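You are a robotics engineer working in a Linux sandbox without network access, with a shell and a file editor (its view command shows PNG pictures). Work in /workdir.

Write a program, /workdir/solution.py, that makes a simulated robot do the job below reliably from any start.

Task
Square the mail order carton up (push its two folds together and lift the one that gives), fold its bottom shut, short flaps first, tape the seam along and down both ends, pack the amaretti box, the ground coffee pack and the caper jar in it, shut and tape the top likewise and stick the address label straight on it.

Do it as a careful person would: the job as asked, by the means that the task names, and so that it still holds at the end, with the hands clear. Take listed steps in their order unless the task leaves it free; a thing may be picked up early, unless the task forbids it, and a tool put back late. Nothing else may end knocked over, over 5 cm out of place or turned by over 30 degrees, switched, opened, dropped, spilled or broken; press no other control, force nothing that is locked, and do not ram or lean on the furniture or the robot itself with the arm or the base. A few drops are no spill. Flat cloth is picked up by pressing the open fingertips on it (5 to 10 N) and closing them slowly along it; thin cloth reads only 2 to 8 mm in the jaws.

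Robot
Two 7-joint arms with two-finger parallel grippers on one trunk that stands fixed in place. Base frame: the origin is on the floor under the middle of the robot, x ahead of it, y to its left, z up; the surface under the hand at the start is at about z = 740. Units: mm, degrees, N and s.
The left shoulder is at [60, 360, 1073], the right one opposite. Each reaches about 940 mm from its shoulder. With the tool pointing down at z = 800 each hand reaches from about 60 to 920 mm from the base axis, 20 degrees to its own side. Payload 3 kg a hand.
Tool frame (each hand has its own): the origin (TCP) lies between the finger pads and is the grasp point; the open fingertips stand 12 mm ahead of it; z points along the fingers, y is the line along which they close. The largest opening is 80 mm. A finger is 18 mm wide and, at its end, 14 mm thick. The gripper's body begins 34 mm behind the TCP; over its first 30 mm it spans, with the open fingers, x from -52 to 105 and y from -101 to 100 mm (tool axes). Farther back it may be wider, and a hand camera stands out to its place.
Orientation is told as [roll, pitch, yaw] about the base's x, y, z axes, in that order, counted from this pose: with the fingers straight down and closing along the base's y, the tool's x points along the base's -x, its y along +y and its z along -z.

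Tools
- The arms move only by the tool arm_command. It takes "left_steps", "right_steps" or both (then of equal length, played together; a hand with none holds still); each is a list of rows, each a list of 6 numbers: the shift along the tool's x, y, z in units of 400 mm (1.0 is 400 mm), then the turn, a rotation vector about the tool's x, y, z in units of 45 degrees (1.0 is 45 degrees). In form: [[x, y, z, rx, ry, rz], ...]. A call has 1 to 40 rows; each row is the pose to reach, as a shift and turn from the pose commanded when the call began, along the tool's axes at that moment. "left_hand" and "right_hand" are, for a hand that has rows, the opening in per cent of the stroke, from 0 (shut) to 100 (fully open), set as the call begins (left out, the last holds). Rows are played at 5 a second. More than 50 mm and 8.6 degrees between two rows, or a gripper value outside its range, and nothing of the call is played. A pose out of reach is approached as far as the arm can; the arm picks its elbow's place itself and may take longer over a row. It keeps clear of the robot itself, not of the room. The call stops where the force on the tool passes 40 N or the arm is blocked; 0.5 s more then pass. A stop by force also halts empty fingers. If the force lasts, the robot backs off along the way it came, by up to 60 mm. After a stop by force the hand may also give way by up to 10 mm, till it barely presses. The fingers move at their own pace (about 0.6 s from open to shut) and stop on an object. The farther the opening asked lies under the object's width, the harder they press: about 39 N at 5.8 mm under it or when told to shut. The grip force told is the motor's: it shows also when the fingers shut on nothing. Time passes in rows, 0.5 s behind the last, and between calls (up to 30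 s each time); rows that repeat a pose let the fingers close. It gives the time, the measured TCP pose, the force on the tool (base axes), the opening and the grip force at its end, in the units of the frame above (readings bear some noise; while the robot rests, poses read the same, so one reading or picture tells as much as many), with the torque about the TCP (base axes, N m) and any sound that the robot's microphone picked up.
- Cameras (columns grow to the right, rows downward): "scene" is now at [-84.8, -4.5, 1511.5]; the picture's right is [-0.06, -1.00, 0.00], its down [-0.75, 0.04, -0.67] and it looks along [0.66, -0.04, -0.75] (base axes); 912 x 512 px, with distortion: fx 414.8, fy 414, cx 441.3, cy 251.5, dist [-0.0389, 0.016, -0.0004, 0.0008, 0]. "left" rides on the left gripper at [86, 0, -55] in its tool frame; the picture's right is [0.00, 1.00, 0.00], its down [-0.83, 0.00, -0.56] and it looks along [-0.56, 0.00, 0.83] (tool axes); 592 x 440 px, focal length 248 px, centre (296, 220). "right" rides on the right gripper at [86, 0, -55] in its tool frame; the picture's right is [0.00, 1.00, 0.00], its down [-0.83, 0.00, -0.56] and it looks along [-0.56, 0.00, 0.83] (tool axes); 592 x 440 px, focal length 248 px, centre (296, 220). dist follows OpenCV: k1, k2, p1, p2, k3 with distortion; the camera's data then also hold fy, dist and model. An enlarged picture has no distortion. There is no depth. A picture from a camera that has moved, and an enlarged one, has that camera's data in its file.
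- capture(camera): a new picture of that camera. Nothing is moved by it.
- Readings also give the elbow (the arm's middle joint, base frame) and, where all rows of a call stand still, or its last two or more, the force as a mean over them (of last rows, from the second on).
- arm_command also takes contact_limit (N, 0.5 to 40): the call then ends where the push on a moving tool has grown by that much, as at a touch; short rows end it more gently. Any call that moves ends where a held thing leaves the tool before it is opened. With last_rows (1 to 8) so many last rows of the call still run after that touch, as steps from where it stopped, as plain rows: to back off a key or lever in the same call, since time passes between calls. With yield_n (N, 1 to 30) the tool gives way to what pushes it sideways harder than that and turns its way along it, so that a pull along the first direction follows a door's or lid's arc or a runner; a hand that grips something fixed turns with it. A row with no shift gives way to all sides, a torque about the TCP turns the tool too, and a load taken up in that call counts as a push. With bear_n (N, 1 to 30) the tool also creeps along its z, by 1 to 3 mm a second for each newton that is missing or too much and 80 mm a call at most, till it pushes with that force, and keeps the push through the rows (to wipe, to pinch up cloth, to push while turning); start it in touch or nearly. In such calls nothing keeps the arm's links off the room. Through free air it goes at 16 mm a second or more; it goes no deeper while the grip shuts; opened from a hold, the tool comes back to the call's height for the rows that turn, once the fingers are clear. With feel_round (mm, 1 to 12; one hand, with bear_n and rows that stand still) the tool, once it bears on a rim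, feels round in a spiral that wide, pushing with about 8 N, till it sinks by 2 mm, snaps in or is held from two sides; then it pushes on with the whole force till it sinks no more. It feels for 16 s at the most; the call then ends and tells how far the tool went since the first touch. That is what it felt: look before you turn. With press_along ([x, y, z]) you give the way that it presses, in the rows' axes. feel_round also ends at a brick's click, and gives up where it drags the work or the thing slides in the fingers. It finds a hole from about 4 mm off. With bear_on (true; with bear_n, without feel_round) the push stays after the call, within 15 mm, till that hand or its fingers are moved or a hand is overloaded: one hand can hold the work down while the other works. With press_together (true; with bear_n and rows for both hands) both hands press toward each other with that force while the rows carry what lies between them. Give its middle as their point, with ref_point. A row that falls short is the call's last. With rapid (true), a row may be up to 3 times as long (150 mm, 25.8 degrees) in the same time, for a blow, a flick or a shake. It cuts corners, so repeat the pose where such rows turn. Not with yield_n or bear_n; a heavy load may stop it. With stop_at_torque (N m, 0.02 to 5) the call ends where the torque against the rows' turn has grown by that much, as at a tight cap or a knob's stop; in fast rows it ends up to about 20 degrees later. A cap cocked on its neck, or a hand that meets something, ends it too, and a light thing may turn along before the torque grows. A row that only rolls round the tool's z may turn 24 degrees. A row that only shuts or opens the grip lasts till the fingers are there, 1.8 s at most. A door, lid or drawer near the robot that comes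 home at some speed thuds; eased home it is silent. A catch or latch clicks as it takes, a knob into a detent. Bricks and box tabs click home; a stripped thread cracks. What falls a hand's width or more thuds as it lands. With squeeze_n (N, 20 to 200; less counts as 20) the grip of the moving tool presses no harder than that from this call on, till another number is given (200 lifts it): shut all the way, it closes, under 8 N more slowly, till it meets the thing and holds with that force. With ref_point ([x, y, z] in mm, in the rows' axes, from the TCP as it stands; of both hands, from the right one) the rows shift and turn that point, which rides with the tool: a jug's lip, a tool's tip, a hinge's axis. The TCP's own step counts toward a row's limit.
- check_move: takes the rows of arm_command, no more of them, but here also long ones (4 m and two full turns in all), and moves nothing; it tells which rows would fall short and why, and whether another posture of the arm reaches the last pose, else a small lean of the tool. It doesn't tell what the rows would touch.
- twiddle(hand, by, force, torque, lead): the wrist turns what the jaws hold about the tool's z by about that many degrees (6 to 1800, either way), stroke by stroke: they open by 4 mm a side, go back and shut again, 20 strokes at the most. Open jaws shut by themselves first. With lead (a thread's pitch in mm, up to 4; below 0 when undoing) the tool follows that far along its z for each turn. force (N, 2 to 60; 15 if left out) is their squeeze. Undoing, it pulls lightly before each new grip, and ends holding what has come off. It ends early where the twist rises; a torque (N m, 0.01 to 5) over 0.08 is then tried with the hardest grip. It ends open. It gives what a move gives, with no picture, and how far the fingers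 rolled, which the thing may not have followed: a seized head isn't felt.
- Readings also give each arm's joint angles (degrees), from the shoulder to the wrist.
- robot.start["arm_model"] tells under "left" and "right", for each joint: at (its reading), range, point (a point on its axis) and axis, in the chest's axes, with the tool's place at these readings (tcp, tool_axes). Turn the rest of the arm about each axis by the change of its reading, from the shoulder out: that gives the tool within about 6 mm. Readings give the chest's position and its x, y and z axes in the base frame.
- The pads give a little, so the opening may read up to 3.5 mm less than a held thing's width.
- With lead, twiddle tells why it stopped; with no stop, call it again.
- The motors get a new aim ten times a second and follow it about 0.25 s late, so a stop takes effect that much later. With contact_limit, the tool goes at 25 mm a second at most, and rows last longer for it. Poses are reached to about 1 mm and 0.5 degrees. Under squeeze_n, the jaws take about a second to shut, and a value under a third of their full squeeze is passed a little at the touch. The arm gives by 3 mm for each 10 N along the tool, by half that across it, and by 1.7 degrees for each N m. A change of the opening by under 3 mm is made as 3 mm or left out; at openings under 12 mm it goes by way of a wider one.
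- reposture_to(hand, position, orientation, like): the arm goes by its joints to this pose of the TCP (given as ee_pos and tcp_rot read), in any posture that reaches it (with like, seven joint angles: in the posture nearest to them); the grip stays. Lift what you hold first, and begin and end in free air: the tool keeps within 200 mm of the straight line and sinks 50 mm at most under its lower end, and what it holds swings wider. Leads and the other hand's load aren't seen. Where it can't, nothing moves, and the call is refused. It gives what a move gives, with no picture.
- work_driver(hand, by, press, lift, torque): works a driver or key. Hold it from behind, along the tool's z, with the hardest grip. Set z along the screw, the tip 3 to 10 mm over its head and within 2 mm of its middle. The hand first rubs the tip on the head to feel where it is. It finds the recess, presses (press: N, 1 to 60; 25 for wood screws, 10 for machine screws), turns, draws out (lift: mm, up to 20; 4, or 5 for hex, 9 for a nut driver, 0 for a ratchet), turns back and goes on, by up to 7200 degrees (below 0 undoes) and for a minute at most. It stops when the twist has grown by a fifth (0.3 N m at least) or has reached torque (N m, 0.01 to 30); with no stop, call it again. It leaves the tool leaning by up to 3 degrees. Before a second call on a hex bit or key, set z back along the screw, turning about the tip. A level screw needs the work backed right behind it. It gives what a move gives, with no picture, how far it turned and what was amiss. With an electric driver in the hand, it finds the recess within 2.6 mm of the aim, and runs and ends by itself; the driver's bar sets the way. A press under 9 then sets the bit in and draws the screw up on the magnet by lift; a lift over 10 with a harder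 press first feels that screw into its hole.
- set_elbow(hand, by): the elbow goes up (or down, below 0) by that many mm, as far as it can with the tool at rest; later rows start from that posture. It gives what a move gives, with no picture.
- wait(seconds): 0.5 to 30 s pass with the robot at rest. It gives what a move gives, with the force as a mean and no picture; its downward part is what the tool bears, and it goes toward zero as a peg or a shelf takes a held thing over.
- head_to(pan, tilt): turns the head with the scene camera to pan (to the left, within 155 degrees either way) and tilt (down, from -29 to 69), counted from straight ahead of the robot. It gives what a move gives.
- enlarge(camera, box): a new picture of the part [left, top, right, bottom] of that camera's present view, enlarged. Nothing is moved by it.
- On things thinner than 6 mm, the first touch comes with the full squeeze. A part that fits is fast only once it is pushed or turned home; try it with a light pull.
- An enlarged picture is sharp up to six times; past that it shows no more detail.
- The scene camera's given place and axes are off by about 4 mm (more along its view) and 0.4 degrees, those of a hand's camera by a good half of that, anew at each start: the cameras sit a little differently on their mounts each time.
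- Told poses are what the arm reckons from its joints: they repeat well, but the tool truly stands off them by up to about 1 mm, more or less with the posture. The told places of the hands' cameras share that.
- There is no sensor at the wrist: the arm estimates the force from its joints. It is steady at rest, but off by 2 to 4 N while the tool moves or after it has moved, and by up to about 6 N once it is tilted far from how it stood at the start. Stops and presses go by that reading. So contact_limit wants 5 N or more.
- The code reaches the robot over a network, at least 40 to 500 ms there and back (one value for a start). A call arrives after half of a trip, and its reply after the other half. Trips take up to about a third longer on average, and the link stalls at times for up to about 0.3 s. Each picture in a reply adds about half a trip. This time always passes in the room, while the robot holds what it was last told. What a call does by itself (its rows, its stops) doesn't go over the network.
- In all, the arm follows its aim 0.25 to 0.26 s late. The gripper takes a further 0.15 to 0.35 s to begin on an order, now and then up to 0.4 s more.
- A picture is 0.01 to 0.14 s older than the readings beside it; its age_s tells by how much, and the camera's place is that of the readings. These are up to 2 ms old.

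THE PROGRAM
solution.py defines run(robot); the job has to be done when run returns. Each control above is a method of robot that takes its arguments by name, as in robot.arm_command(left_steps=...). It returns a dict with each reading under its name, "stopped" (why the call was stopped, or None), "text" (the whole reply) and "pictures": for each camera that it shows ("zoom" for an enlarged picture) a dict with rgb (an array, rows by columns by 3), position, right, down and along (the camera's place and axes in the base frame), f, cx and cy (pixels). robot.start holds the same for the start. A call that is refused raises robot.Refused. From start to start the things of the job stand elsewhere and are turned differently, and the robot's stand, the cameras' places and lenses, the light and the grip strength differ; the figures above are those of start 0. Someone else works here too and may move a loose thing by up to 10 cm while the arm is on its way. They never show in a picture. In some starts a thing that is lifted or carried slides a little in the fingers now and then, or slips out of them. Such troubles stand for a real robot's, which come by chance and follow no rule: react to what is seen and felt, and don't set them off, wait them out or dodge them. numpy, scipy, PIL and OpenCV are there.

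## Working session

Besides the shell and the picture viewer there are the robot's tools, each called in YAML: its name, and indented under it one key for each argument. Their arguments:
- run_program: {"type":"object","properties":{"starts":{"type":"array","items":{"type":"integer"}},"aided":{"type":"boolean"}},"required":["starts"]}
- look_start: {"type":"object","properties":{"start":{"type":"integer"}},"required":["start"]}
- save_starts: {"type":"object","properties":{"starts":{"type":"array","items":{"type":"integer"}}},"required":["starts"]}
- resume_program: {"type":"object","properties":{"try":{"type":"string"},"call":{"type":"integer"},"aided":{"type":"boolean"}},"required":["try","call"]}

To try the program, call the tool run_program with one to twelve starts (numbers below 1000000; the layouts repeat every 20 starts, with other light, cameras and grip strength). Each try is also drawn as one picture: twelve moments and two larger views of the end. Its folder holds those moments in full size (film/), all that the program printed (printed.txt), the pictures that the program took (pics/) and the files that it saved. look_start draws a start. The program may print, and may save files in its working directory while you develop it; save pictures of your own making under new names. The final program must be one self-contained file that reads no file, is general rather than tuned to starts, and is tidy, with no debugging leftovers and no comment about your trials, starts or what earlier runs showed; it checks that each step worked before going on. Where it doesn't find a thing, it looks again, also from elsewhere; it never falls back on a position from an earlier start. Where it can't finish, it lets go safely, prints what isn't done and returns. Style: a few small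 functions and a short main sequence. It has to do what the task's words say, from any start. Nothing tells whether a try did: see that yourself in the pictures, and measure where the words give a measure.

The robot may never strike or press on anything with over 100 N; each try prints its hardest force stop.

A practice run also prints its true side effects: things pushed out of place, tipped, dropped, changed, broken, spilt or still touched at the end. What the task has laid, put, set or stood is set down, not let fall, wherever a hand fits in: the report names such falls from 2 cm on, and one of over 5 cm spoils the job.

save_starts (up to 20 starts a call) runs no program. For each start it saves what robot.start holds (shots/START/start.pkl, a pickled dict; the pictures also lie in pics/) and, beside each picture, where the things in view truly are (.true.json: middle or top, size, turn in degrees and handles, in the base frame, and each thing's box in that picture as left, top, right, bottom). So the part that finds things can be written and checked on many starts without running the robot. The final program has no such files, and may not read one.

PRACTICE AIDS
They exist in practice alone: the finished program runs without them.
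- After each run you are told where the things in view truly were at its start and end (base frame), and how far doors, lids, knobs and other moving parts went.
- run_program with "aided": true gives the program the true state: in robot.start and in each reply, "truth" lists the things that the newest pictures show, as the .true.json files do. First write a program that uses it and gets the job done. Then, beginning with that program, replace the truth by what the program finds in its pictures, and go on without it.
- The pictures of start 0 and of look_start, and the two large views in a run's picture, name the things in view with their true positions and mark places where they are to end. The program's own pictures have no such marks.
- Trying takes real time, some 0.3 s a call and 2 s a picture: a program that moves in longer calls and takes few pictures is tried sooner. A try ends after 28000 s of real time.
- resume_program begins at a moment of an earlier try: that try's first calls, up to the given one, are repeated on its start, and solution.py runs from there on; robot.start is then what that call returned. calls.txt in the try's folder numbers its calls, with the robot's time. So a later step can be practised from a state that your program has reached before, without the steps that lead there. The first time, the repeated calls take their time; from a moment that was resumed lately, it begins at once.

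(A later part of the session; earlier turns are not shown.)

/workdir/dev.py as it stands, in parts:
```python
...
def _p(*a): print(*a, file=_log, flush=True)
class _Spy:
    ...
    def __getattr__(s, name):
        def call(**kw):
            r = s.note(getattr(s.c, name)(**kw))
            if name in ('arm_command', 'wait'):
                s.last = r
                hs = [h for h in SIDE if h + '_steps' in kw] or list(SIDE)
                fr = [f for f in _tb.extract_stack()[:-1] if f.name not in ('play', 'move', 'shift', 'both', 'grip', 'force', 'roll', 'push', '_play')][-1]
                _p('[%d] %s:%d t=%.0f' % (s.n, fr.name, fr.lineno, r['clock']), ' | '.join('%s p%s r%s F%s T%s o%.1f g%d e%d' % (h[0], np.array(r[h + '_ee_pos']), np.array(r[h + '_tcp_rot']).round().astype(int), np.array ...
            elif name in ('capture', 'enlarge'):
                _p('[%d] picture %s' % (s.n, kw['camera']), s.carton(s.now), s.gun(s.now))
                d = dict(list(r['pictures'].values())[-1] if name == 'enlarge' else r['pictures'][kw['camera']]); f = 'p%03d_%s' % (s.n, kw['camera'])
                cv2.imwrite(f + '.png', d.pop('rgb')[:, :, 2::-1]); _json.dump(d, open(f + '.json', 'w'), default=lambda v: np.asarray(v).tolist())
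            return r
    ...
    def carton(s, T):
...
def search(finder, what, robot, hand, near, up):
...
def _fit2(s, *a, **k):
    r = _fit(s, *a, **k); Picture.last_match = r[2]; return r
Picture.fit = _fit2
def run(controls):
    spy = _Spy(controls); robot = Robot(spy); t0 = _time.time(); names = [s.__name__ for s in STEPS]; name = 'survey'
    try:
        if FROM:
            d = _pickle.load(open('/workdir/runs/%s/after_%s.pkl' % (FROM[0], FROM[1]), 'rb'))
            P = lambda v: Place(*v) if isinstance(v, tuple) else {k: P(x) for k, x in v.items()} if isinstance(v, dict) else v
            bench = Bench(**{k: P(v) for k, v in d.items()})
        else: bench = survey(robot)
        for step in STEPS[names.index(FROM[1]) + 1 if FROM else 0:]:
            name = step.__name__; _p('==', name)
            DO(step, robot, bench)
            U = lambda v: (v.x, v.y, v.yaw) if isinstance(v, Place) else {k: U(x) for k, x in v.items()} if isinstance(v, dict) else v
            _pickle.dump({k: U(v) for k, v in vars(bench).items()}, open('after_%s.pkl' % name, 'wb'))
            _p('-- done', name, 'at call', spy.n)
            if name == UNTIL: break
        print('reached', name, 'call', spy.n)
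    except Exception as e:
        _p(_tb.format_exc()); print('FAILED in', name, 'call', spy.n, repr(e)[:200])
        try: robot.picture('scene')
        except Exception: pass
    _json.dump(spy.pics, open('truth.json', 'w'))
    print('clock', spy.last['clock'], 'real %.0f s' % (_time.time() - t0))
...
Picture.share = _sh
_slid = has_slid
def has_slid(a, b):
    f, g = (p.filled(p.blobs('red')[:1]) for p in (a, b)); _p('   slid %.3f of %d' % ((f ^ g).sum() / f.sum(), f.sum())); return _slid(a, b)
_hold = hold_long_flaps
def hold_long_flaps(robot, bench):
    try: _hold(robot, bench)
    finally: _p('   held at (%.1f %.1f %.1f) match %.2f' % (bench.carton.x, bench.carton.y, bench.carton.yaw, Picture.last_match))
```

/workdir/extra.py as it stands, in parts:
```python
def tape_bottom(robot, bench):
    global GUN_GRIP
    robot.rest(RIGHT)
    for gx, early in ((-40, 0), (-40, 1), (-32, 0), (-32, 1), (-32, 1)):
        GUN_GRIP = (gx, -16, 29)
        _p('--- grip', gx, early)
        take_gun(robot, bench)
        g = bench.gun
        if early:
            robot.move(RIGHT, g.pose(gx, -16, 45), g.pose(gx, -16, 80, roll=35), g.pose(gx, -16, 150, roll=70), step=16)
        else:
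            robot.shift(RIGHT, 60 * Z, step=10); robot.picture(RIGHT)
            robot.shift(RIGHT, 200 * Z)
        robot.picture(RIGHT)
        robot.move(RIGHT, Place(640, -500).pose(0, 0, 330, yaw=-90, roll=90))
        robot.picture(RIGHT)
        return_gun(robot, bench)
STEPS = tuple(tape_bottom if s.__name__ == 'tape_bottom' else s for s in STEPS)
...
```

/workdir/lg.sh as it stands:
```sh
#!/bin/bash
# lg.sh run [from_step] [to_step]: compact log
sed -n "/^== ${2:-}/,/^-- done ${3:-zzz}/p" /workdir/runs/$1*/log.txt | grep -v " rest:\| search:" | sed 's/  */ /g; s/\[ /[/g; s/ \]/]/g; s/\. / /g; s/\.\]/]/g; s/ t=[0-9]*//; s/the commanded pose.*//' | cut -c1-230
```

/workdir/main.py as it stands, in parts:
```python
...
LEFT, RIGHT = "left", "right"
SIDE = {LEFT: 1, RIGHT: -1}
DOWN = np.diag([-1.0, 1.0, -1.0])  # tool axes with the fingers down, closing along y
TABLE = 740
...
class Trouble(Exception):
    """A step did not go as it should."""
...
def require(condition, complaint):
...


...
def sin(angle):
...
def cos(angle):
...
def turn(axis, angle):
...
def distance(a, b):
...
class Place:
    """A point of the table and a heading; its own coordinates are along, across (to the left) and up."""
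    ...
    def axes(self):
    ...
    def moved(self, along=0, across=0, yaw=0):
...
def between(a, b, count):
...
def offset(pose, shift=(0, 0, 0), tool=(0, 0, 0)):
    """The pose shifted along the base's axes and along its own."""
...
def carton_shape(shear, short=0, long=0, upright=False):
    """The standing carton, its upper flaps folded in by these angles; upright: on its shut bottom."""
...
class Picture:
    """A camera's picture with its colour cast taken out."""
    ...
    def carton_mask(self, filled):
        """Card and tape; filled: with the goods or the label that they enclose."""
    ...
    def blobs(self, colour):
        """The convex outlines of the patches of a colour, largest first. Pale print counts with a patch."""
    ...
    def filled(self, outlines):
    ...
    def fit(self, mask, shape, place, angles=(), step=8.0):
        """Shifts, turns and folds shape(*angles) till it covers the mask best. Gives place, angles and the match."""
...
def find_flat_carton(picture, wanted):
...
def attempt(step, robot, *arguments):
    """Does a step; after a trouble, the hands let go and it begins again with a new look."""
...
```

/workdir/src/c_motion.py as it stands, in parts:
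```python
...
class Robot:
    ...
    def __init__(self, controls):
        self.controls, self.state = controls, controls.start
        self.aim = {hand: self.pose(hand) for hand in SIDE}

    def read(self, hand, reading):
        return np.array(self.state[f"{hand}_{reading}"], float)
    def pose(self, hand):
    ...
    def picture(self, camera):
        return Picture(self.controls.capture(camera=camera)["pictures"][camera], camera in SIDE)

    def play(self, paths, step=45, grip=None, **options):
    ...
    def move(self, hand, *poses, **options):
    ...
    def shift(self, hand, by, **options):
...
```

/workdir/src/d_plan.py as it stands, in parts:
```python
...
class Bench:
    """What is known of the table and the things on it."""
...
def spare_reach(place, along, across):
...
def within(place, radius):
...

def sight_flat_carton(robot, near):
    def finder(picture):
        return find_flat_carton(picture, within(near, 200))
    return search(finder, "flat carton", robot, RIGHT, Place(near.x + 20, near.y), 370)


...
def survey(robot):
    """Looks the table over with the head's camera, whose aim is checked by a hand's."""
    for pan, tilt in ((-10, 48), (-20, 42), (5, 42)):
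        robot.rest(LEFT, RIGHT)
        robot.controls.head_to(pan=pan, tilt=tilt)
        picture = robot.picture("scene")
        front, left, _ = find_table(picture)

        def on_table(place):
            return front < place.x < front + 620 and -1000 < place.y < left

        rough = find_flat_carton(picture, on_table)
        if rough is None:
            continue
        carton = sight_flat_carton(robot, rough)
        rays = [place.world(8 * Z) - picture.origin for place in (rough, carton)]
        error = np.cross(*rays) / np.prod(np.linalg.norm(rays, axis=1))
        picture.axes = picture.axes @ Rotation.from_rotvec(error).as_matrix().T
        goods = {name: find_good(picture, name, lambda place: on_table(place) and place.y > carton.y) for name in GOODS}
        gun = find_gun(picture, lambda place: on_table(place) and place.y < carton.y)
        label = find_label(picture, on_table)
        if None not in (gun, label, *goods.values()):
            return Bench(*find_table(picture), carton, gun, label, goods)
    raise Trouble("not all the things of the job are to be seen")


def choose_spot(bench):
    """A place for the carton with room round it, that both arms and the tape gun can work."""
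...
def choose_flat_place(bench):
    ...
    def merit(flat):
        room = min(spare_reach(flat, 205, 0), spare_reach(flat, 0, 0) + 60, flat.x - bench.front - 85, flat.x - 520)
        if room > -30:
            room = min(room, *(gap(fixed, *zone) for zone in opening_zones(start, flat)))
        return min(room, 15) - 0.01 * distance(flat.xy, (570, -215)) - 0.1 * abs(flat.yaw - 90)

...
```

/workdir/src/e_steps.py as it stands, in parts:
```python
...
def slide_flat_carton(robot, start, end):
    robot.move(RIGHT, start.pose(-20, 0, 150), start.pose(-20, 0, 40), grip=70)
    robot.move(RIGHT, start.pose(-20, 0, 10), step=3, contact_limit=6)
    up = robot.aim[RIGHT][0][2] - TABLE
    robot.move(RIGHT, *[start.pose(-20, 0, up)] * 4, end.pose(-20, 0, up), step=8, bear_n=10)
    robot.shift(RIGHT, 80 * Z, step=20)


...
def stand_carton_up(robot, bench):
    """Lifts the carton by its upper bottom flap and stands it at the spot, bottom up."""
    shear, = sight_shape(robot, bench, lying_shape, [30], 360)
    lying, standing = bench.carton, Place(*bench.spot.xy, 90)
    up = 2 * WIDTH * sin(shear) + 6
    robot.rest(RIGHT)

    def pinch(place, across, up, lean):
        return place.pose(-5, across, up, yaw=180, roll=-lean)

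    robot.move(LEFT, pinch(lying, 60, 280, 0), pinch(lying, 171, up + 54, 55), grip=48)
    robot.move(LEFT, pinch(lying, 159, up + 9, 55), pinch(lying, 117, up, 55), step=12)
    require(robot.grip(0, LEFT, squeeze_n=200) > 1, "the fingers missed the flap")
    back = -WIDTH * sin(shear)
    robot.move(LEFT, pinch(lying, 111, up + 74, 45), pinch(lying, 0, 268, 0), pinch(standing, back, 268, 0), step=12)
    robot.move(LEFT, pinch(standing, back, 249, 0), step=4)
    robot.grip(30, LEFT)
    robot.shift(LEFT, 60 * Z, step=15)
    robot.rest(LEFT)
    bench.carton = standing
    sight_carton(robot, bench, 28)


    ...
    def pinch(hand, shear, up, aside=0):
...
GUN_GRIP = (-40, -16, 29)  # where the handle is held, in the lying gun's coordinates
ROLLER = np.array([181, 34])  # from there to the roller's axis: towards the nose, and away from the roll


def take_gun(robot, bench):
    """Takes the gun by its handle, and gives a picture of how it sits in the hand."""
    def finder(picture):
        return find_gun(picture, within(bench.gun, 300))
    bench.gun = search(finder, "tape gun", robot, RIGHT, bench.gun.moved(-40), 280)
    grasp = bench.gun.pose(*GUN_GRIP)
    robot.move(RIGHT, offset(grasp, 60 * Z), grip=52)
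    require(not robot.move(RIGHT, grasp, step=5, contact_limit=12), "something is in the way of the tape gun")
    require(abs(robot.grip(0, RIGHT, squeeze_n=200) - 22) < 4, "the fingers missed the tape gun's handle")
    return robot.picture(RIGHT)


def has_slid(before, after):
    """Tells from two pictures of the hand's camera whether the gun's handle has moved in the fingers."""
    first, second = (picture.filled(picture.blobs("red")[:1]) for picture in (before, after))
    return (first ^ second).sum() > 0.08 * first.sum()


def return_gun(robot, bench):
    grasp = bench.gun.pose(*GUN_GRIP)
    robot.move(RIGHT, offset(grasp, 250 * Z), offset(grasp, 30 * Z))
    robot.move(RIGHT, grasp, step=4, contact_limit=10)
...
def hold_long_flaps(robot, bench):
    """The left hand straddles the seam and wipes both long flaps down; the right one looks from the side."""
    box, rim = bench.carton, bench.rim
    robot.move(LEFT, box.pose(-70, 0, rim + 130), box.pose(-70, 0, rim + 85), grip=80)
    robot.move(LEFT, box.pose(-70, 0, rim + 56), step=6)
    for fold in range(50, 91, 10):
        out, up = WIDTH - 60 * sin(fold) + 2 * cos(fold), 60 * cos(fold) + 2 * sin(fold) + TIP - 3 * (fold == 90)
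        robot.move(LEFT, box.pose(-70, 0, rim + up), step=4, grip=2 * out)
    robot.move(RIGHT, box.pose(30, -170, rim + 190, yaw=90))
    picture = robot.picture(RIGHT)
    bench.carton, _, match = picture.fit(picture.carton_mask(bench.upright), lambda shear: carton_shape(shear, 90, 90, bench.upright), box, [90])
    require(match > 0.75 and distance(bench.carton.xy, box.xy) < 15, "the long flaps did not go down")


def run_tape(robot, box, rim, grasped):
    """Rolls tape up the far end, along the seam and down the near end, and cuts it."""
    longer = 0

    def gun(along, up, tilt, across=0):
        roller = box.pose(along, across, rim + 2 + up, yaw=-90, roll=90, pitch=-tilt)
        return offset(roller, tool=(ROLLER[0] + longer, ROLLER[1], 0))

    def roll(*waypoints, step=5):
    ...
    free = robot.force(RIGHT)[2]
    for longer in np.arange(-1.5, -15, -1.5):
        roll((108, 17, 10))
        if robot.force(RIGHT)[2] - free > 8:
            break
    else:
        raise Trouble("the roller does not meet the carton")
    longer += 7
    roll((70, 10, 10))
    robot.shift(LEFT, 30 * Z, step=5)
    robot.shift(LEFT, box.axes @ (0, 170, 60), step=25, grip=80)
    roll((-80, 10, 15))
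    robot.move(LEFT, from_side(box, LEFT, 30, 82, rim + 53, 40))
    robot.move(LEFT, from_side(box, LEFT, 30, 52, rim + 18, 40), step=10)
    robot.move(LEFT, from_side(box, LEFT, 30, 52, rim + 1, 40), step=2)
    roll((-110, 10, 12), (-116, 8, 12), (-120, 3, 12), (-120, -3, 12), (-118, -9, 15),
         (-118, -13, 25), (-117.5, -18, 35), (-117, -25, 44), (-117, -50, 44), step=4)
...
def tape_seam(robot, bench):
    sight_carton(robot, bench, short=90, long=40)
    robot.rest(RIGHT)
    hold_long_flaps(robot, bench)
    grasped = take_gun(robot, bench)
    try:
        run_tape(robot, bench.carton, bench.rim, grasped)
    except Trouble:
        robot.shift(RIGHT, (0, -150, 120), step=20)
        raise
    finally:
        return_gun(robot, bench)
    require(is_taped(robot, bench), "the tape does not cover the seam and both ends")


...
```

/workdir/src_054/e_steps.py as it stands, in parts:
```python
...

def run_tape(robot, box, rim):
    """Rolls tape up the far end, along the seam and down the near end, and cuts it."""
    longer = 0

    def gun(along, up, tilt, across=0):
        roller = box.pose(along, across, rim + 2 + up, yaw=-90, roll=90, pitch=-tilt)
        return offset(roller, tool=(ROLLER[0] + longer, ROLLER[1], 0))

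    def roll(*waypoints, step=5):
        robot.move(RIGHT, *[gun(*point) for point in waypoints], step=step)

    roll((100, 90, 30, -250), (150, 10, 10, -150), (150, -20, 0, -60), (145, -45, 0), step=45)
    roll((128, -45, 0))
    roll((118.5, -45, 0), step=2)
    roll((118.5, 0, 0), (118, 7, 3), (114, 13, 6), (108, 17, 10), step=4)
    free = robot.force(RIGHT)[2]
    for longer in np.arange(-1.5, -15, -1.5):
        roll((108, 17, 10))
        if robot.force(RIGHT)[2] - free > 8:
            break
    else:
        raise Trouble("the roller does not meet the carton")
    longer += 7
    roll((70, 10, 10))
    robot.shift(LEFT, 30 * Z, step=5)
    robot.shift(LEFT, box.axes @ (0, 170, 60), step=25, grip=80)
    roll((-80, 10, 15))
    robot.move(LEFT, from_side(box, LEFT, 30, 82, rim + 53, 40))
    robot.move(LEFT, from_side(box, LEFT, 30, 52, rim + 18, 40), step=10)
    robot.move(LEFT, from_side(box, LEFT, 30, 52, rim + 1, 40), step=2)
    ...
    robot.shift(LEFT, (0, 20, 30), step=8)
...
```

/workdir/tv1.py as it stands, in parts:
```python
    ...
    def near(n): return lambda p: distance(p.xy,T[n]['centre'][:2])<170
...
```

View /workdir/v/m.png

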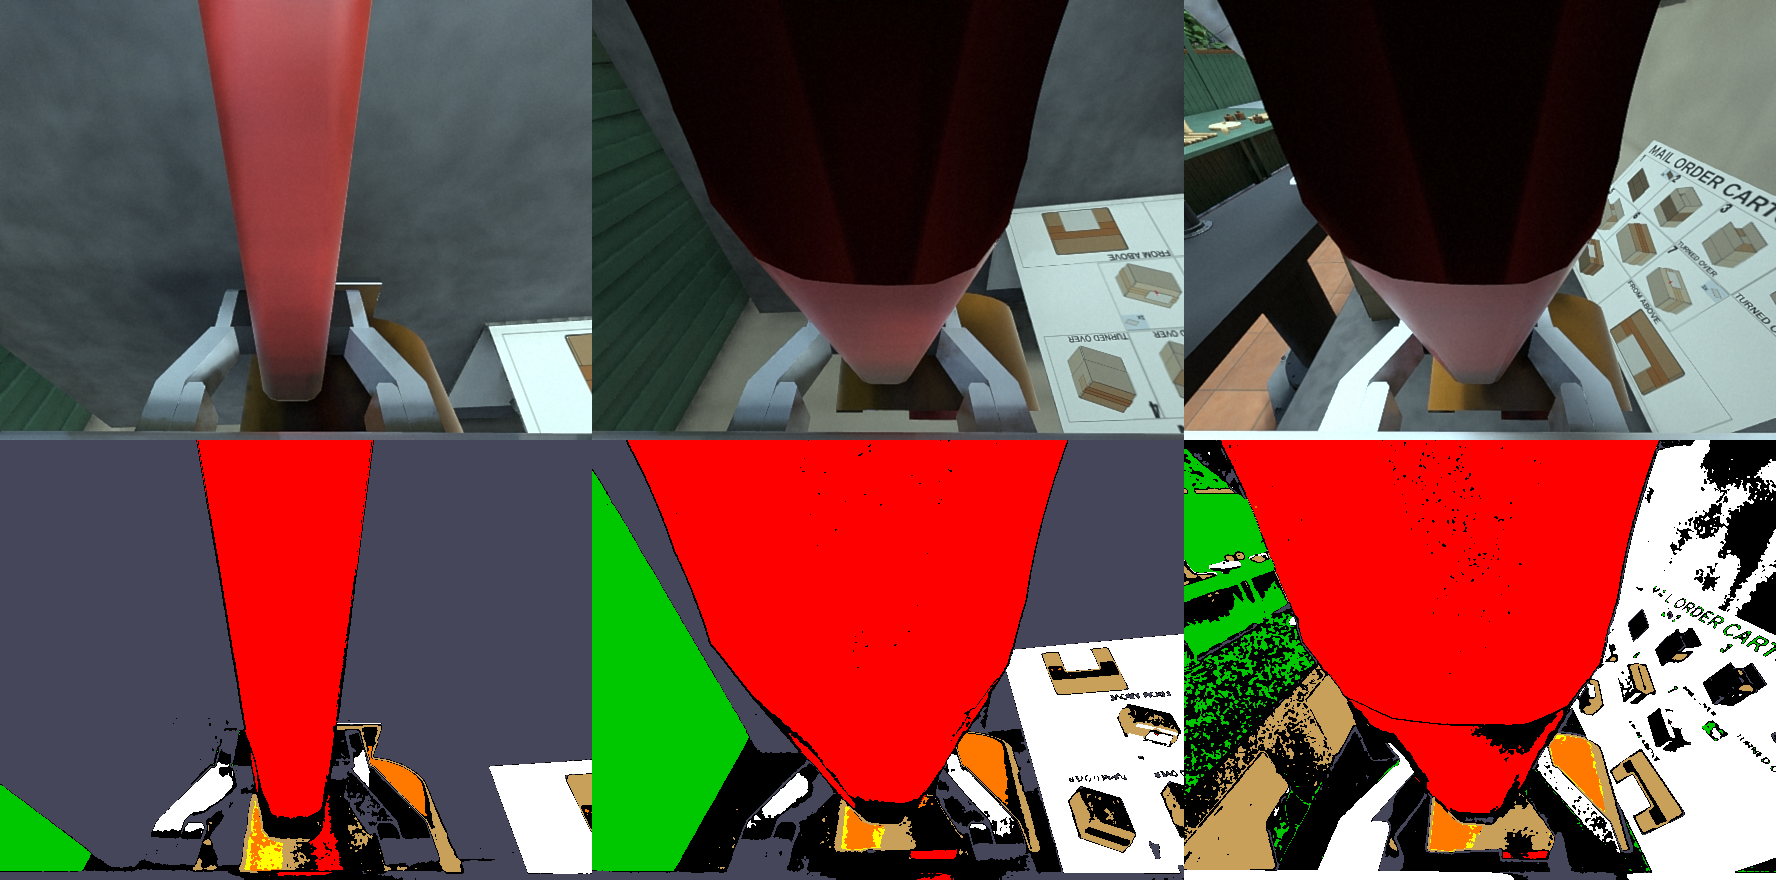

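```bash
cd /workdir && rm extra.py && cp -r src src_055 && python3 - <<'E'
def sub(path, *pairs):
    s=open(path).read()
    for a,b in pairs:
        assert s.count(a)==1,(path,a,s.count(a))
        s=s.replace(a,b)
    open(path,'w').write(s)
sub('src/c_motion.py',
('''        self.aim = {hand: self.pose(hand) for hand in SIDE}
''','''        self.aim = {hand: self.pose(hand) for hand in SIDE}
        self.camera_error = {hand: np.zeros(3) for hand in SIDE}  # in tool axes
'''),
('''        return Picture(self.controls.capture(camera=camera)["pictures"][camera], camera in SIDE)
''','''        picture = Picture(self.controls.capture(camera=camera)["pictures"][camera], camera in SIDE)
        if camera in SIDE:
            picture.origin -= self.aim[camera][1] @ self.camera_error[camera]
        return picture
'''))
sub('src/d_plan.py',
('''def sight_flat_carton(robot, near):
    def finder(picture):
        return find_flat_carton(picture, within(near, 200))
    return search(finder, "flat carton", robot, RIGHT, Place(near.x + 20, near.y), 370)
''','''def sight_flat_carton(robot, near, yaw=0):
    def finder(picture):
        return find_flat_carton(picture, within(near, 200))
    return search(finder, "flat carton", robot, RIGHT, Place(near.x, near.y, yaw).moved(-10), 370)


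def calibrate(robot, near):
    """Sights the flat carton from opposite sides: half the difference is the error of the right hand's camera."""
    first = sight_flat_carton(robot, near)
    second = sight_flat_carton(robot, first, yaw=180)
    error = np.r_[first.xy - second.xy, 0] / 2
    require(np.linalg.norm(error) < 10, "the flat carton has been moved")
    robot.camera_error[RIGHT] += error @ DOWN
    return Place(*(first.xy - error[:2]), first.yaw)
'''),
('''        carton = sight_flat_carton(robot, rough)
''','''        carton = calibrate(robot, rough)
'''),
('''        room = min(spare_reach(flat, 205, 0), spare_reach(flat, 0, 0) + 60, flat.x - bench.front - 85, flat.x - 520)
''','''        room = min(spare_reach(flat, 205, 0), spare_reach(flat, 0, 0) + 60, spare_reach(flat, 0, 111),
                   flat.x - bench.front - 85, flat.x - 520)
'''))
sub('src/e_steps.py',
('''    robot.move(RIGHT, start.pose(-20, 0, 150), start.pose(-20, 0, 40), grip=70)
    robot.move(RIGHT, start.pose(-20, 0, 10), step=3, contact_limit=6)
    up = robot.aim[RIGHT][0][2] - TABLE
    robot.move(RIGHT, *[start.pose(-20, 0, up)] * 4, end.pose(-20, 0, up), step=8, bear_n=10)
''','''    """Presses on the carton and moves it in small loops, in which it follows the fingers' turn."""
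    robot.move(RIGHT, start.pose(-20, 0, 150), start.pose(-20, 0, 40), grip=78)
    robot.move(RIGHT, start.pose(-20, 0, 10), step=3, contact_limit=6)
    up = robot.aim[RIGHT][0][2] - TABLE
    loops = [place.pose(-20 + 8 * sin(45 * k), 8 - 8 * cos(45 * k), up) for k, place in enumerate(between(start, end, 33))]
    robot.move(RIGHT, *loops[:1] * 5, *loops, step=20, bear_n=10)
'''),
('''    robot.move(LEFT, pinch(lying, 60, 280, 0), pinch(lying, 171, up + 54, 55), grip=48)
''','''    robot.move(LEFT, pinch(lying, 140, 260, 25), pinch(lying, 171, up + 54, 55), grip=48)
'''),
('''    robot.move(LEFT, pinch(lying, 111, up + 74, 45), pinch(lying, 0, 268, 0), pinch(standing, back, 268, 0), step=12)
''','''    over = max(between(lying, standing, 5), key=lambda place: min(spare_reach(place, 0, 0), 0))
    robot.move(LEFT, pinch(lying, 111, up + 74, 45), pinch(over, 0, 268, 0), pinch(standing, back, 268, 0), step=12)
'''),
('''ROLLER = np.array([181, 34])  # from there to the roller's axis: towards the nose, and away from the roll


def take_gun(robot, bench):
    """Takes the gun by its handle, and gives a picture of how it sits in the hand."""
''','''ROLLER = np.array([181, 34, 0])  # from the roller's axis to there: along the handle, and towards the roll


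def propped(pose):
    """The pose pitched so that the handle's end lies against the hand, and the gun can't swing in the fingers."""
    return pose[0], pose[1] @ turn(Y, -18)


def take_gun(robot, bench):
'''),
('''    grasp = bench.gun.pose(*GUN_GRIP)
    robot.move(RIGHT, offset(grasp, 60 * Z), grip=52)
''','''    grasp = propped(bench.gun.pose(*GUN_GRIP))
    robot.move(RIGHT, offset(grasp, 60 * Z), grip=52)
'''),
('''    return robot.picture(RIGHT)


def has_slid(before, after):
    """Tells from two pictures of the hand's camera whether the gun's handle has moved in the fingers."""
    first, second = (picture.filled(picture.blobs("red")[:1]) for picture in (before, after))
    return (first ^ second).sum() > 0.08 * first.sum()


def return_gun(robot, bench):
    grasp = bench.gun.pose(*GUN_GRIP)
''','''    robot.picture(RIGHT)


def return_gun(robot, bench):
    grasp = propped(bench.gun.pose(*GUN_GRIP))
'''),
('''    bench.carton, _, match = picture.fit(picture.carton_mask(bench.upright), lambda shear: carton_shape(shear, 90, 90, bench.upright), box, [90])
    require(match > 0.75 and distance(bench.carton.xy, box.xy) < 15, "the long flaps did not go down")
''','''    seen, _, match = picture.fit(picture.carton_mask(bench.upright), lambda: carton_shape(90, 90, 90, bench.upright), box)
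    require(match > 0.75 and distance(seen.xy, box.xy) < 10, "the long flaps did not go down")
'''))
s=open('src/e_steps.py').read()
a=s.index('def run_tape('); b=s.index('    roll((70, 10, 10))')
s=s[:a]+'''def run_tape(robot, box, rim):
    """Rolls tape up the far end, along the seam and down the near end, and cuts it."""
    felt = np.zeros(2)  # how much farther the carton and how much longer the gun turn out to be

    def gun(along, up, tilt, across=0):
        roller = box.pose(along + felt[0], across, rim + 2 + up, yaw=-90, roll=90, pitch=-tilt)
        return propped(offset(roller, tool=ROLLER + felt[1] * X))

    def roll(*waypoints, step=5):
        robot.move(RIGHT, *[gun(*point) for point in waypoints], step=step)

    def feel(which, point, reading, axis, enough):
        """Creeps up to the carton till the reading has grown by enough."""
        loads = []
        for felt[which] in np.arange(9, -9, -1.5):
            roll(point)
            loads.append(robot.read(RIGHT, reading) @ axis)
            if loads[-1] - np.mean(loads[:2]) > enough:
                return
        raise Trouble("the roller does not meet the carton")

    robot.shift(RIGHT, 60 * Z, step=10)
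    robot.shift(RIGHT, 200 * Z, step=25)
    roll((100, 90, 30, -250), (150, 10, 10, -150), (150, -20, 0, -60), (145, -45, 0), step=30)
    robot.picture(RIGHT)
    feel(0, (118, -45, 0), "ft_torque", -box.axes[:, 1], 0.7)
    roll((118, 0, 0), (118, 7, 3), (114, 14, 6), (103, 20, 10), step=4)
    feel(1, (103, 10, 10), "ft_force", Z, 8)
'''+s[b:]
s=s.replace("    grasped = take_gun(robot, bench)","    take_gun(robot, bench)").replace("run_tape(robot, bench.carton, bench.rim, grasped)","run_tape(robot, bench.carton, bench.rim)")
open('src/e_steps.py','w').write(s)
s=open('dev.py').read()
a=s.index('_slid = has_slid'); b=s.index('_hold = hold_long')
s=s[:a]+s[b:]
s=s.replace("    finally: _p('   held at (%.1f %.1f %.1f) match %.2f' % (bench.carton.x, bench.carton.y, bench.carton.yaw, Picture.last_match))","    finally: _p('   held at (%.1f %.1f %.1f) match %.2f' % (Picture.last.x, Picture.last.y, Picture.last.yaw, Picture.last_match))")
s=s.replace("Picture.last_match = r[2];","Picture.last_match = r[2]; Picture.last = r[0];")
s=s.replace("            bench = Bench(**{k: P(v) for k, v in d.items()})\n        else: bench = survey(robot)","            robot.camera_error = d.pop('camera_error', robot.camera_error)\n            bench = Bench(**{k: P(v) for k, v in d.items()})\n        else: bench = attempt(survey, robot); _p('camera error', robot.camera_error[RIGHT], 'front', bench.front, 'spot', choose_spot(bench))")
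s=s.replace("_pickle.dump({k: U(v) for k, v in vars(bench).items()},","_pickle.dump({'camera_error': robot.camera_error, **{k: U(v) for k, v in vars(bench).items()}},")
s=s.replace("'roll', 'push', '_play')","'roll', 'push', '_play', 'press')")
open('dev.py','w').write(s)
E
./mk.sh
```

```text
(no output)
```

run_program:
  starts: [0,1,2,3]
  aided: true

```text
start 0: the program ran to its end; ended at 653 s after 297 calls; force stops 3, the hardest at 47 N; side effects: none; picture: runs/057_start0/film.png
truly, at the start (base frame, mm): amaretti box middle [455.0, 7.0, 765.0], turned 80.0 degrees; mail order carton inside top [608.0, -127.0, 818.0], turned -147.0 degrees; ground coffee pack middle [563.0, 95.0, 762.0], turned -106.0 degrees; caper jar middle [456.0, 168.0, 770.0], turned 99.0 degrees; address label middle [725.0, 44.0, 815.0], turned -100.0 degrees; label feeder middle [751.0, 40.0, 777.0], turned -100.0 degrees; mail order carton back top flap middle [561.0, -329.0, 751.0], turned to 0.0 degrees (shut 90.0, open 0.0); mail order carton back wall middle [510.0, -251.0, 751.0], turned to 178.0 degrees (shut 90.0, open 0.0); mail order carton left bottom flap middle [615.0, -74.0, 748.0], turned to 0.0 degrees (shut 90.0, open 0.0); mail order carton front top flap middle [687.0, -247.0, 742.0], turned to 0.0 degrees (shut 90.0, open 0.0); mail order carton right wall middle [480.0, -271.0, 744.0], turned to 2.0 degrees (shut 90.0, open 0.0); mail order carton left top flap middle [714.0, -224.0, 748.0], turned to 0.0 degrees (shut 90.0, open 0.0); mail order carton left wall middle [664.0, -149.0, 748.0], turned to 2.0 degrees (shut 90.0, open 0.0); mail order carton front bottom flap middle [583.0, -90.0, 742.0], turned to 0.0 degrees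 (shut 90.0, open 0.0); mail order carton back bottom flap middle [458.0, -173.0, 751.0], turned to 0.0 degrees (shut 90.0, open 0.0); red tape gun middle [632.0, -575.0, 769.0], turned 22.0 degrees
truly, at the end (base frame, mm): mail order carton middle [533.0, -104.0, 871.0], turned -170.0 degrees; amaretti box middle [577.0, 250.0, 765.0], turned 180.0 degrees; mail order carton inside top [546.0, -180.0, 921.0], turned -170.0 degrees; ground coffee pack middle [728.0, 219.0, 762.0], turned -1.0 degrees; caper jar middle [456.0, 168.0, 770.0], turned 99.0 degrees; address label middle [725.0, 44.0, 815.0], turned -100.0 degrees; red tape gun middle [628.0, -572.0, 769.0], turned 22.0 degrees; mail order carton back wall middle [553.0, -256.0, 871.0], turned to 92.6 degrees (shut 90.0, open 0.0); mail order carton back bottom flap middle [546.0, -219.0, 927.0], turned to 90.3 degrees (shut 90.0, open 0.0); mail order carton right bottom flap middle [470.0, -194.0, 923.0], turned to 90.1 degrees (shut 90.0, open 0.0); mail order carton right wall middle [432.0, -199.0, 871.0], turned to 87.4 degrees (shut 90.0, open 0.0)
truly, parts that move: mail order carton back top flap turns from 90 (shut) to 0 (open) degrees: 0 at the start, -0.8 to 2.1 on the way, 1.5 at the end; mail order carton back wall turns from 90 (shut) to 0 (open) degrees: 178 at the start, 45 to 178 on the way, 92.6 at the end; mail order carton left bottom flap turns from 90 (shut) to 0 (open) degrees: 0 at the start, -0.5 to 172 on the way, 90.4 at the end; mail order carton front top flap turns from 90 (shut) to 0 (open) degrees: 0 at the start, -0.4 to 2.7 on the way, 0.2 at the end; mail order carton right wall turns from 90 (shut) to 0 (open) degrees: 2 at the start, 2 to 135 on the way, 87.4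 at the end; mail order carton left top flap turns from 90 (shut) to 0 (open) degrees: 0 at the start, -1.6 to 0 on the way, -1.3 at the end; mail order carton left wall turns from 90 (shut) to 0 (open) degrees: 2 at the start, 2 to 135 on the way, 87.4 at the end; mail order carton front bottom flap turns from 90 (shut) to 0 (open) degrees: 0 at the start, -2.1 to 90.3 on the way, 90.3 at the end
tape_bottom: the arm was stopped: stopped in row 13 (right hand): the force on the tool passed its limit at 47 N (the readings are from after the stop); the commanded pose is now the measured one
tape_bottom: the arm was stopped: stopped in row 14 (right hand): the force on the tool passed its limit at 47 N (the readings are from after the stop); the commanded pose is now the measured one
tape_bottom: the arm was stopped: stopped in row 13 (right hand): the force on the tool passed its limit at 47 N (the readings are from after the stop); the commanded pose is now the measured one
FAILED in tape_bottom call 296 Trouble(Trouble('the arm was stopped: stopped in row 13 (right hand): the force on the tool passed its limit at 47 N (the readings are from after the stop); the commanded pose is now the measured one'
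clock 652.5 real 1028 s

start 1: the program ran to its end; ended at 103 s after 55 calls; force stops 0; side effects: parcel coffee was dropped, not set down; ground coffee pack was let fall 9 cm into its place; picture: runs/057_start1/film.png
truly, at the start (base frame, mm): mail order carton middle [522.0, -364.0, 742.0], turned -67.0 degrees; amaretti box middle [505.0, 84.0, 765.0], turned -91.0 degrees; mail order carton inside top [476.0, -384.0, 818.0], turned -67.0 degrees; ground coffee pack middle [533.0, -123.0, 762.0], turned -57.0 degrees; caper jar middle [715.0, -117.0, 770.0], turned 78.0 degrees; address label middle [597.0, 54.0, 815.0], turned -104.0 degrees; label feeder middle [622.0, 48.0, 777.0], turned -104.0 degrees; mail order carton left bottom flap middle [425.0, -367.0, 748.0], turned to 0.0 degrees (shut 90.0, open 0.0); mail order carton front bottom flap middle [435.0, -401.0, 742.0], turned to 0.0 degrees (shut 90.0, open 0.0); mail order carton left wall middle [508.0, -332.0, 748.0], turned to 2.0 degrees (shut 90.0, open 0.0); mail order carton back bottom flap middle [494.0, -539.0, 751.0], turned to 0.0 degrees (shut 90.0, open 0.0); mail order carton back wall middle [580.0, -502.0, 751.0], turned to 178.0 degrees (shut 90.0, open 0.0); mail order carton left top flap middle [591.0, -297.0, 748.0], turned to 0.0 degrees (shut 90.0, open 0.0); mail order carton front top flap middle [608.0, -327.0, 742.0], turned to 0.0 degrees (shut 90.0, open 0.0); mail order carton back top flap middle [667.0, -465.0, 751.0], turned to 0.0 degrees (shut 90.0, open 0.0)
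truly, at the end (base frame, mm): mail order carton middle [522.0, -364.0, 742.0], turned -67.0 degrees; amaretti box middle [505.0, 84.0, 765.0], turned -91.0 degrees; mail order carton inside top [476.0, -384.0, 818.0], turned -67.0 degrees; ground coffee pack middle [531.0, -102.0, 762.0], turned -57.0 degrees; caper jar middle [715.0, -117.0, 770.0], turned 78.0 degrees; address label middle [597.0, 54.0, 815.0], turned -104.0 degrees; mail order carton back bottom flap middle [494.0, -539.0, 751.0], turned to 0.0 degrees (shut 90.0, open 0.0); mail order carton back wall middle [580.0, -502.0, 751.0], turned to 178.0 degrees (shut 90.0, open 0.0); red tape gun middle [566.0, -731.0, 769.0], turned 34.0 degrees; mail order carton front bottom flap middle [435.0, -401.0, 742.0], turned to 0.0 degrees (shut 90.0, open 0.0); mail order carton left bottom flap middle [425.0, -367.0, 748.0], turned to 0.0 degrees (shut 90.0, open 0.0); water globe middle [540.0, 660.0, 788.0], turned -90.0 degrees; mail order carton back top flap middle [667.0, -465.0, 751.0], turned to 0.0 degrees (shut 90.0, open 0.0); mail order carton left wall middle [508.0, -332.0, 748.0], turned to 2.0 degrees (shut 90.0, open 0.0)
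truly, parts that move: mail order carton left bottom flap turns from 90 (shut) to 0 (open) degrees: 0 at the start, 0 to 0 on the way, 0 at the end; mail order carton front bottom flap turns from 90 (shut) to 0 (open) degrees: 0 at the start, 0 to 0 on the way, 0 at the end; mail order carton left wall turns from 90 (shut) to 0 (open) degrees: 2 at the start, 2 to 2 on the way, 2 at the end; mail order carton back bottom flap turns from 90 (shut) to 0 (open) degrees: 0 at the start, 0 to 0 on the way, 0 at the end; mail order carton back wall turns from 90 (shut) to 0 (open) degrees: 178 at the start, 178 to 178 on the way, 178 at the end; mail order carton left top flap turns from 90 (shut) to 0 (open) degrees: 0 at the start, 0 to 0 on the way, 0 at the end; mail order carton front top flap turns from 90 (shut) to 0 (open) degrees: 0 at the start, 0 to 0 on the way, 0 at the end; mail order carton back top flap turns from 90 (shut) to 0 (open) degrees: 0 at the start, 0 to 0 on the way, 0 at the end
make_room: the arm was stopped: stopped in row 5 (left hand): the held thing left the tool; the commanded pose is now the measured one
make_room: a pose is out of reach
make_room: a pose is out of reach
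FAILED in make_room call 54 Trouble(OutOfReach('a pose is out of reach'))
clock 102.8 real 125 s

start 2: the program ran to its end; ended at 464 s after 196 calls; force stops 0; side effects: none; picture: runs/057_start2/film.png
truly, at the start (base frame, mm): mail order carton middle [697.0, -173.0, 742.0], turned -109.0 degrees; amaretti box middle [608.0, 103.0, 765.0], turned 94.0 degrees; mail order carton inside top [650.0, -157.0, 818.0], turned -109.0 degrees; ground coffee pack middle [705.0, 99.0, 762.0], turned -86.0 degrees; caper jar middle [637.0, 291.0, 770.0], turned 78.0 degrees; address label middle [803.0, 166.0, 815.0], turned -92.0 degrees; mail order carton back bottom flap middle [560.0, -286.0, 751.0], turned to 0.0 degrees (shut 90.0, open 0.0); mail order carton front bottom flap middle [608.0, -143.0, 742.0], turned to 0.0 degrees (shut 90.0, open 0.0); mail order carton back wall middle [649.0, -315.0, 751.0], turned to 178.0 degrees (shut 90.0, open 0.0); mail order carton left bottom flap middle [623.0, -111.0, 748.0], turned to 0.0 degrees (shut 90.0, open 0.0); mail order carton left wall middle [708.0, -140.0, 748.0], turned to 2.0 degrees (shut 90.0, open 0.0); mail order carton right bottom flap middle [553.0, -320.0, 744.0], turned to -0.0 degrees (shut 90.0, open 0.0); mail order carton back top flap middle [738.0, -345.0, 751.0], turned to 0.0 degrees (shut 90.0, open 0.0); mail order carton left top flap middle [793.0, -168.0, 748.0], turned to 0.0 degrees (shut 90.0, open 0.0); mail order carton front top flap middle [786.0, -203.0, 742.0], turned to 0.0 degrees (shut 90.0, open 0.0); label feeder middle [829.0, 165.0, 777.0], turned -92.0 degrees
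truly, at the end (base frame, mm): mail order carton middle [617.0, -41.0, 871.0], turned -176.0 degrees; amaretti box middle [635.0, 160.0, 765.0], turned 180.0 degrees; mail order carton inside top [622.0, -118.0, 921.0], turned -176.0 degrees; ground coffee pack middle [755.0, 340.0, 762.0], turned 1.0 degrees; caper jar middle [637.0, 291.0, 770.0], turned 78.0 degrees; address label middle [803.0, 166.0, 815.0], turned -92.0 degrees
truly, parts that move: mail order carton back bottom flap turns from 90 (shut) to 0 (open) degrees: 0 at the start, -19.9 to 90 on the way, 53.1 at the end; mail order carton front bottom flap turns from 90 (shut) to 0 (open) degrees: 0 at the start, -2.1 to 90 on the way, 53.1 at the end; mail order carton back wall turns from 90 (shut) to 0 (open) degrees: 178 at the start, 45 to 178 on the way, 92.6 at the end; mail order carton left bottom flap turns from 90 (shut) to 0 (open) degrees: 0 at the start, -0.1 to 172 on the way, 91.9 at the end; mail order carton left wall turns from 90 (shut) to 0 (open) degrees: 2 at the start, 2 to 135 on the way, 87.4 at the end; mail order carton right bottom flap turns from 90 (shut) to 0 (open) degrees: -0 at the start, -0.2 to 169.8 on the way, 89.6 at the end; mail order carton back top flap turns from 90 (shut) to 0 (open) degrees: 0 at the start, -1 to 2 on the way, 1.5 at the end; mail order carton left top flap turns from 90 (shut) to 0 (open) degrees: 0 at the start, -1.6 to 0 on the way, -1.3 at the end
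tape_bottom: a pose is out of reach
tape_bottom: a pose is out of reach
tape_bottom: a pose is out of reach
FAILED in tape_bottom call 195 Trouble(OutOfReach('a pose is out of reach'))
clock 459.4 real 610 s

start 3: the program ran to its end; ended at 834 s after 350 calls; force stops 0; side effects: none; picture: runs/057_start3/film.png
truly, at the start (base frame, mm): mail order carton middle [531.0, -133.0, 742.0], turned -67.0 degrees; amaretti box middle [442.0, 70.0, 765.0], turned -83.0 degrees; mail order carton inside top [485.0, -152.0, 818.0], turned -67.0 degrees; ground coffee pack middle [538.0, 68.0, 762.0], turned -64.0 degrees; caper jar middle [614.0, 214.0, 770.0], turned -123.0 degrees; address label middle [682.0, 86.0, 815.0], turned -79.0 degrees; label feeder middle [708.0, 90.0, 777.0], turned -79.0 degrees; mail order carton back wall middle [589.0, -271.0, 751.0], turned to 178.0 degrees (shut 90.0, open 0.0); mail order carton back bottom flap middle [502.0, -307.0, 751.0], turned to 0.0 degrees (shut 90.0, open 0.0); mail order carton back top flap middle [675.0, -235.0, 751.0], turned to 0.0 degrees (shut 90.0, open 0.0); mail order carton front bottom flap middle [445.0, -169.0, 742.0], turned to 0.0 degrees (shut 90.0, open 0.0); mail order carton left wall middle [518.0, -100.0, 748.0], turned to 2.0 degrees (shut 90.0, open 0.0); mail order carton left bottom flap middle [435.0, -135.0, 748.0], turned to 0.0 degrees (shut 90.0, open 0.0); mail order carton left top flap middle [601.0, -66.0, 748.0], turned to 0.0 degrees (shut 90.0, open 0.0); mail order carton front top flap middle [618.0, -97.0, 742.0], turned to 0.0 degrees (shut 90.0, open 0.0)
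truly, at the end (base frame, mm): mail order carton middle [529.0, -97.0, 871.0], turned -167.0 degrees; amaretti box middle [728.0, 310.0, 765.0], turned 0.0 degrees; mail order carton inside top [547.0, -172.0, 921.0], turned -167.0 degrees; ground coffee pack middle [489.0, 219.0, 762.0], turned 0.0 degrees; caper jar middle [614.0, 214.0, 770.0], turned -123.0 degrees; address label middle [682.0, 86.0, 815.0], turned -79.0 degrees; mail order carton back wall middle [558.0, -248.0, 871.0], turned to 92.5 degrees (shut 90.0, open 0.0); mail order carton back bottom flap middle [549.0, -211.0, 927.0], turned to 90.3 degrees (shut 90.0, open 0.0); mail order carton right bottom flap middle [472.0, -191.0, 923.0], turned to 90.4 degrees (shut 90.0, open 0.0); mail order carton right wall middle [435.0, -198.0, 871.0], turned to 87.5 degrees (shut 90.0, open 0.0)
truly, parts that move: mail order carton back wall turns from 90 (shut) to 0 (open) degrees: 178 at the start, 45 to 178 on the way, 92.5 at the end; mail order carton back bottom flap turns from 90 (shut) to 0 (open) degrees: 0 at the start, -12.2 to 90.3 on the way, 90.3 at the end; mail order carton back top flap turns from 90 (shut) to 0 (open) degrees: 0 at the start, -0.6 to 1.7 on the way, 1.1 at the end; mail order carton front bottom flap turns from 90 (shut) to 0 (open) degrees: 0 at the start, -2 to 90.3 on the way, 90.3 at the end; mail order carton left wall turns from 90 (shut) to 0 (open) degrees: 2 at the start, 2 to 135 on the way, 87.5 at the end; mail order carton left bottom flap turns from 90 (shut) to 0 (open) degrees: 0 at the start, 0 to 170.8 on the way, 90 at the end; mail order carton left top flap turns from 90 (shut) to 0 (open) degrees: 0 at the start, -1.6 to 0 on the way, -1.3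 at the end; mail order carton front top flap turns from 90 (shut) to 0 (open) degrees: 0 at the start, 0 to 2.1 on the way, 1.8 at the end
make_room: the fingers missed the ground coffee pack
tape_bottom: the tape does not cover the seam and both ends
tape_bottom: the tape does not cover the seam and both ends
tape_bottom: the tape does not cover the seam and both ends
FAILED in tape_bottom call 349 Trouble(Trouble('the tape does not cover the seam and both ends'))
clock 833.5 real 1197 s
```

```bash
cd /workdir; echo S1; ./lg.sh 057_start1 | sed 's/bbf=.*//' | cut -c1-170 | head -42; head -12 runs/057_start1/log.txt | grep -E "saw|camera"
```

```text
S1
== make_room
[9] picture right 
 saw flat carton (552.0 -433.5 112.8) err 0.7 -0.5 -0.2 match 0.98
[12] picture left 
 saw ground coffee pack (530.7 -121.1 -56.6) err -2.3 1.9 0.4 match 0.95
[13] pick_good:681 l p[530.7 -121.5 864.8] r[0 0 -56] F[-0.8 -1.2 1.2] T[27 -12 5] o64.1 g0 e1278 
[14] picture left 
[15] pick_good:686 l p[532.6 -121.3 831.9] r[0 0 -56] F[-2.1 -0.5 -0.6] T[14 -27 6] o64.1 g0 e1262 
[16] pick_good:687 l p[533.2 -121.3 789.2] r[0 0 -56] F[0.2 -1.8 1.1] T[27 2 -4] o64.1 g0 e1239 
[17] pick_good:688 l p[533.2 -121.4 789.3] r[0 0 -56] F[0.1 -1.7 1.1] T[23 3 -2] o47.0 g18 e1239 
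[18] pick_good:689 l p[532.7 -121.1 819.5] r[0 0 -56] F[1 0.3 0.1] T[7 15 2] o47.0 g18 e1255 
[19] park_good:702 l p[547.8 -54.9 879.3] r[0 0 -45] F[-0.4 -0.9 0.1] T[22 -12 4] o23.8 g0 e1306 
!! TROUBLE <run_path>.Trouble: the arm was stopped: stopped in row 5 (left hand): the held thing left the tool; 
[20] picture scene 
[21] let_go:449 l p[547.9 -55 879.5] r[0 0 -45] F[-0.5 -0.8 0.1] T[22 -8 -3] o36.0 g0 e1306 
[22] let_go:450 l p[547.3 -54.7 939.5] r[0 0 -45] F[-0.3 -0.4 0.1] T[10 1 -3] o36.0 g0 e1327 
[23] let_go:449 r p[450.4 -560.1 1100] r[0 0 0] F[0.1 -1.5 -0.2] T[14 16 -11] o80.0 g0 e1397 
[24] let_go:450 r p[450.4 -560.3 1160] r[0 0 0] F[0.2 1.7 -0.2] T[-15 22 -18] o80.0 g0 e1395 
[28] picture right 
 saw flat carton (551.7 -433.4 112.7) err 0.4 -0.3 -0.3 match 0.97
[31] picture left 
 saw caper jar (709.1 -114.6 -21.2) err -5.9 2.4 -9.2 match 0.88
[32] pick_good:681 l p[705.3 -113.2 971.2] r[0 0 -44] F[1.3 -0.8 2.2] T[20 3 -3] o67.9 g0 e1122 
!! TROUBLE <run_path>.OutOfReach: a pose is out of reach
[33] picture scene 
[34] let_go:449 l p[704.8 -112.8 970.4] r[0 0 -44] F[1.3 -0.7 1.6] T[19 9 -8] o80.0 g0 e1120 
[35] let_go:450 l p[704.1 -111.7 980.3] r[0 0 -44] F[-1.9 1.8 2.3] T[-9 -13 8] o80.0 g0 e1132 
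[36] let_go:449 r p[451 -559.6 1100] r[0 0 0] F[-1.2 -0.1 -0.3] T[-3 -18 -3] o80.0 g0 e1396 
[37] let_go:450 r p[450.9 -559.9 1160.2] r[0 0 0] F[-0.2 1.7 0.3] T[-21 6 -15] o80.0 g0 e1396 
[42] picture right 
 saw flat carton (552.0 -432.4 112.5) err 0.7 0.6 -0.5 match 0.98
[45] picture left 
 saw caper jar (708.0 -114.2 -21.4) err -7.0 2.8 -9.4 match 0.89
[46] pick_good:681 l p[706 -110.4 970.4] r[0 0 -44] F[0.6 0.5 1.1] T[7 3 5] o67.9 g0 e1135 
!! TROUBLE <run_path>.OutOfReach: a pose is out of reach
[47] picture scene 
[48] let_go:449 l p[705.9 -110.3 971] r[0 0 -43] F[1 1.6 1.4] T[-8 14 -9] o80.0 g0 e1135 
[49] let_go:450 l p[703.8 -110 990.3] r[0 0 -44] F[-1.6 -1 1.4] T[25 -22 -6] o80.0 g0 e1122 
[50] let_go:449 r p[450.8 -559.6 1099.8] r[0 0 0] F[-0.7 -0.4 0.1] T[5 -8 3] o80.0 g0 e1397 
[51] let_go:450 r p[450.6 -559.7 1160.4] r[0 0 0] F[-1.5 -0.1 -0.3] T[-11 -30 -18] o80.0 g0 e1396 
Traceback (most recent call last):
 File "solution.py", line 1215, in attempt
   saw flat carton (554.7 -434.7 112.6)  err 3.4 -1.7 -0.4 match 0.97
camera error [-3.  -1.1  0. ] front 322.0 spot Place(x=485, y=-235, yaw=np.float64(10.0))
```

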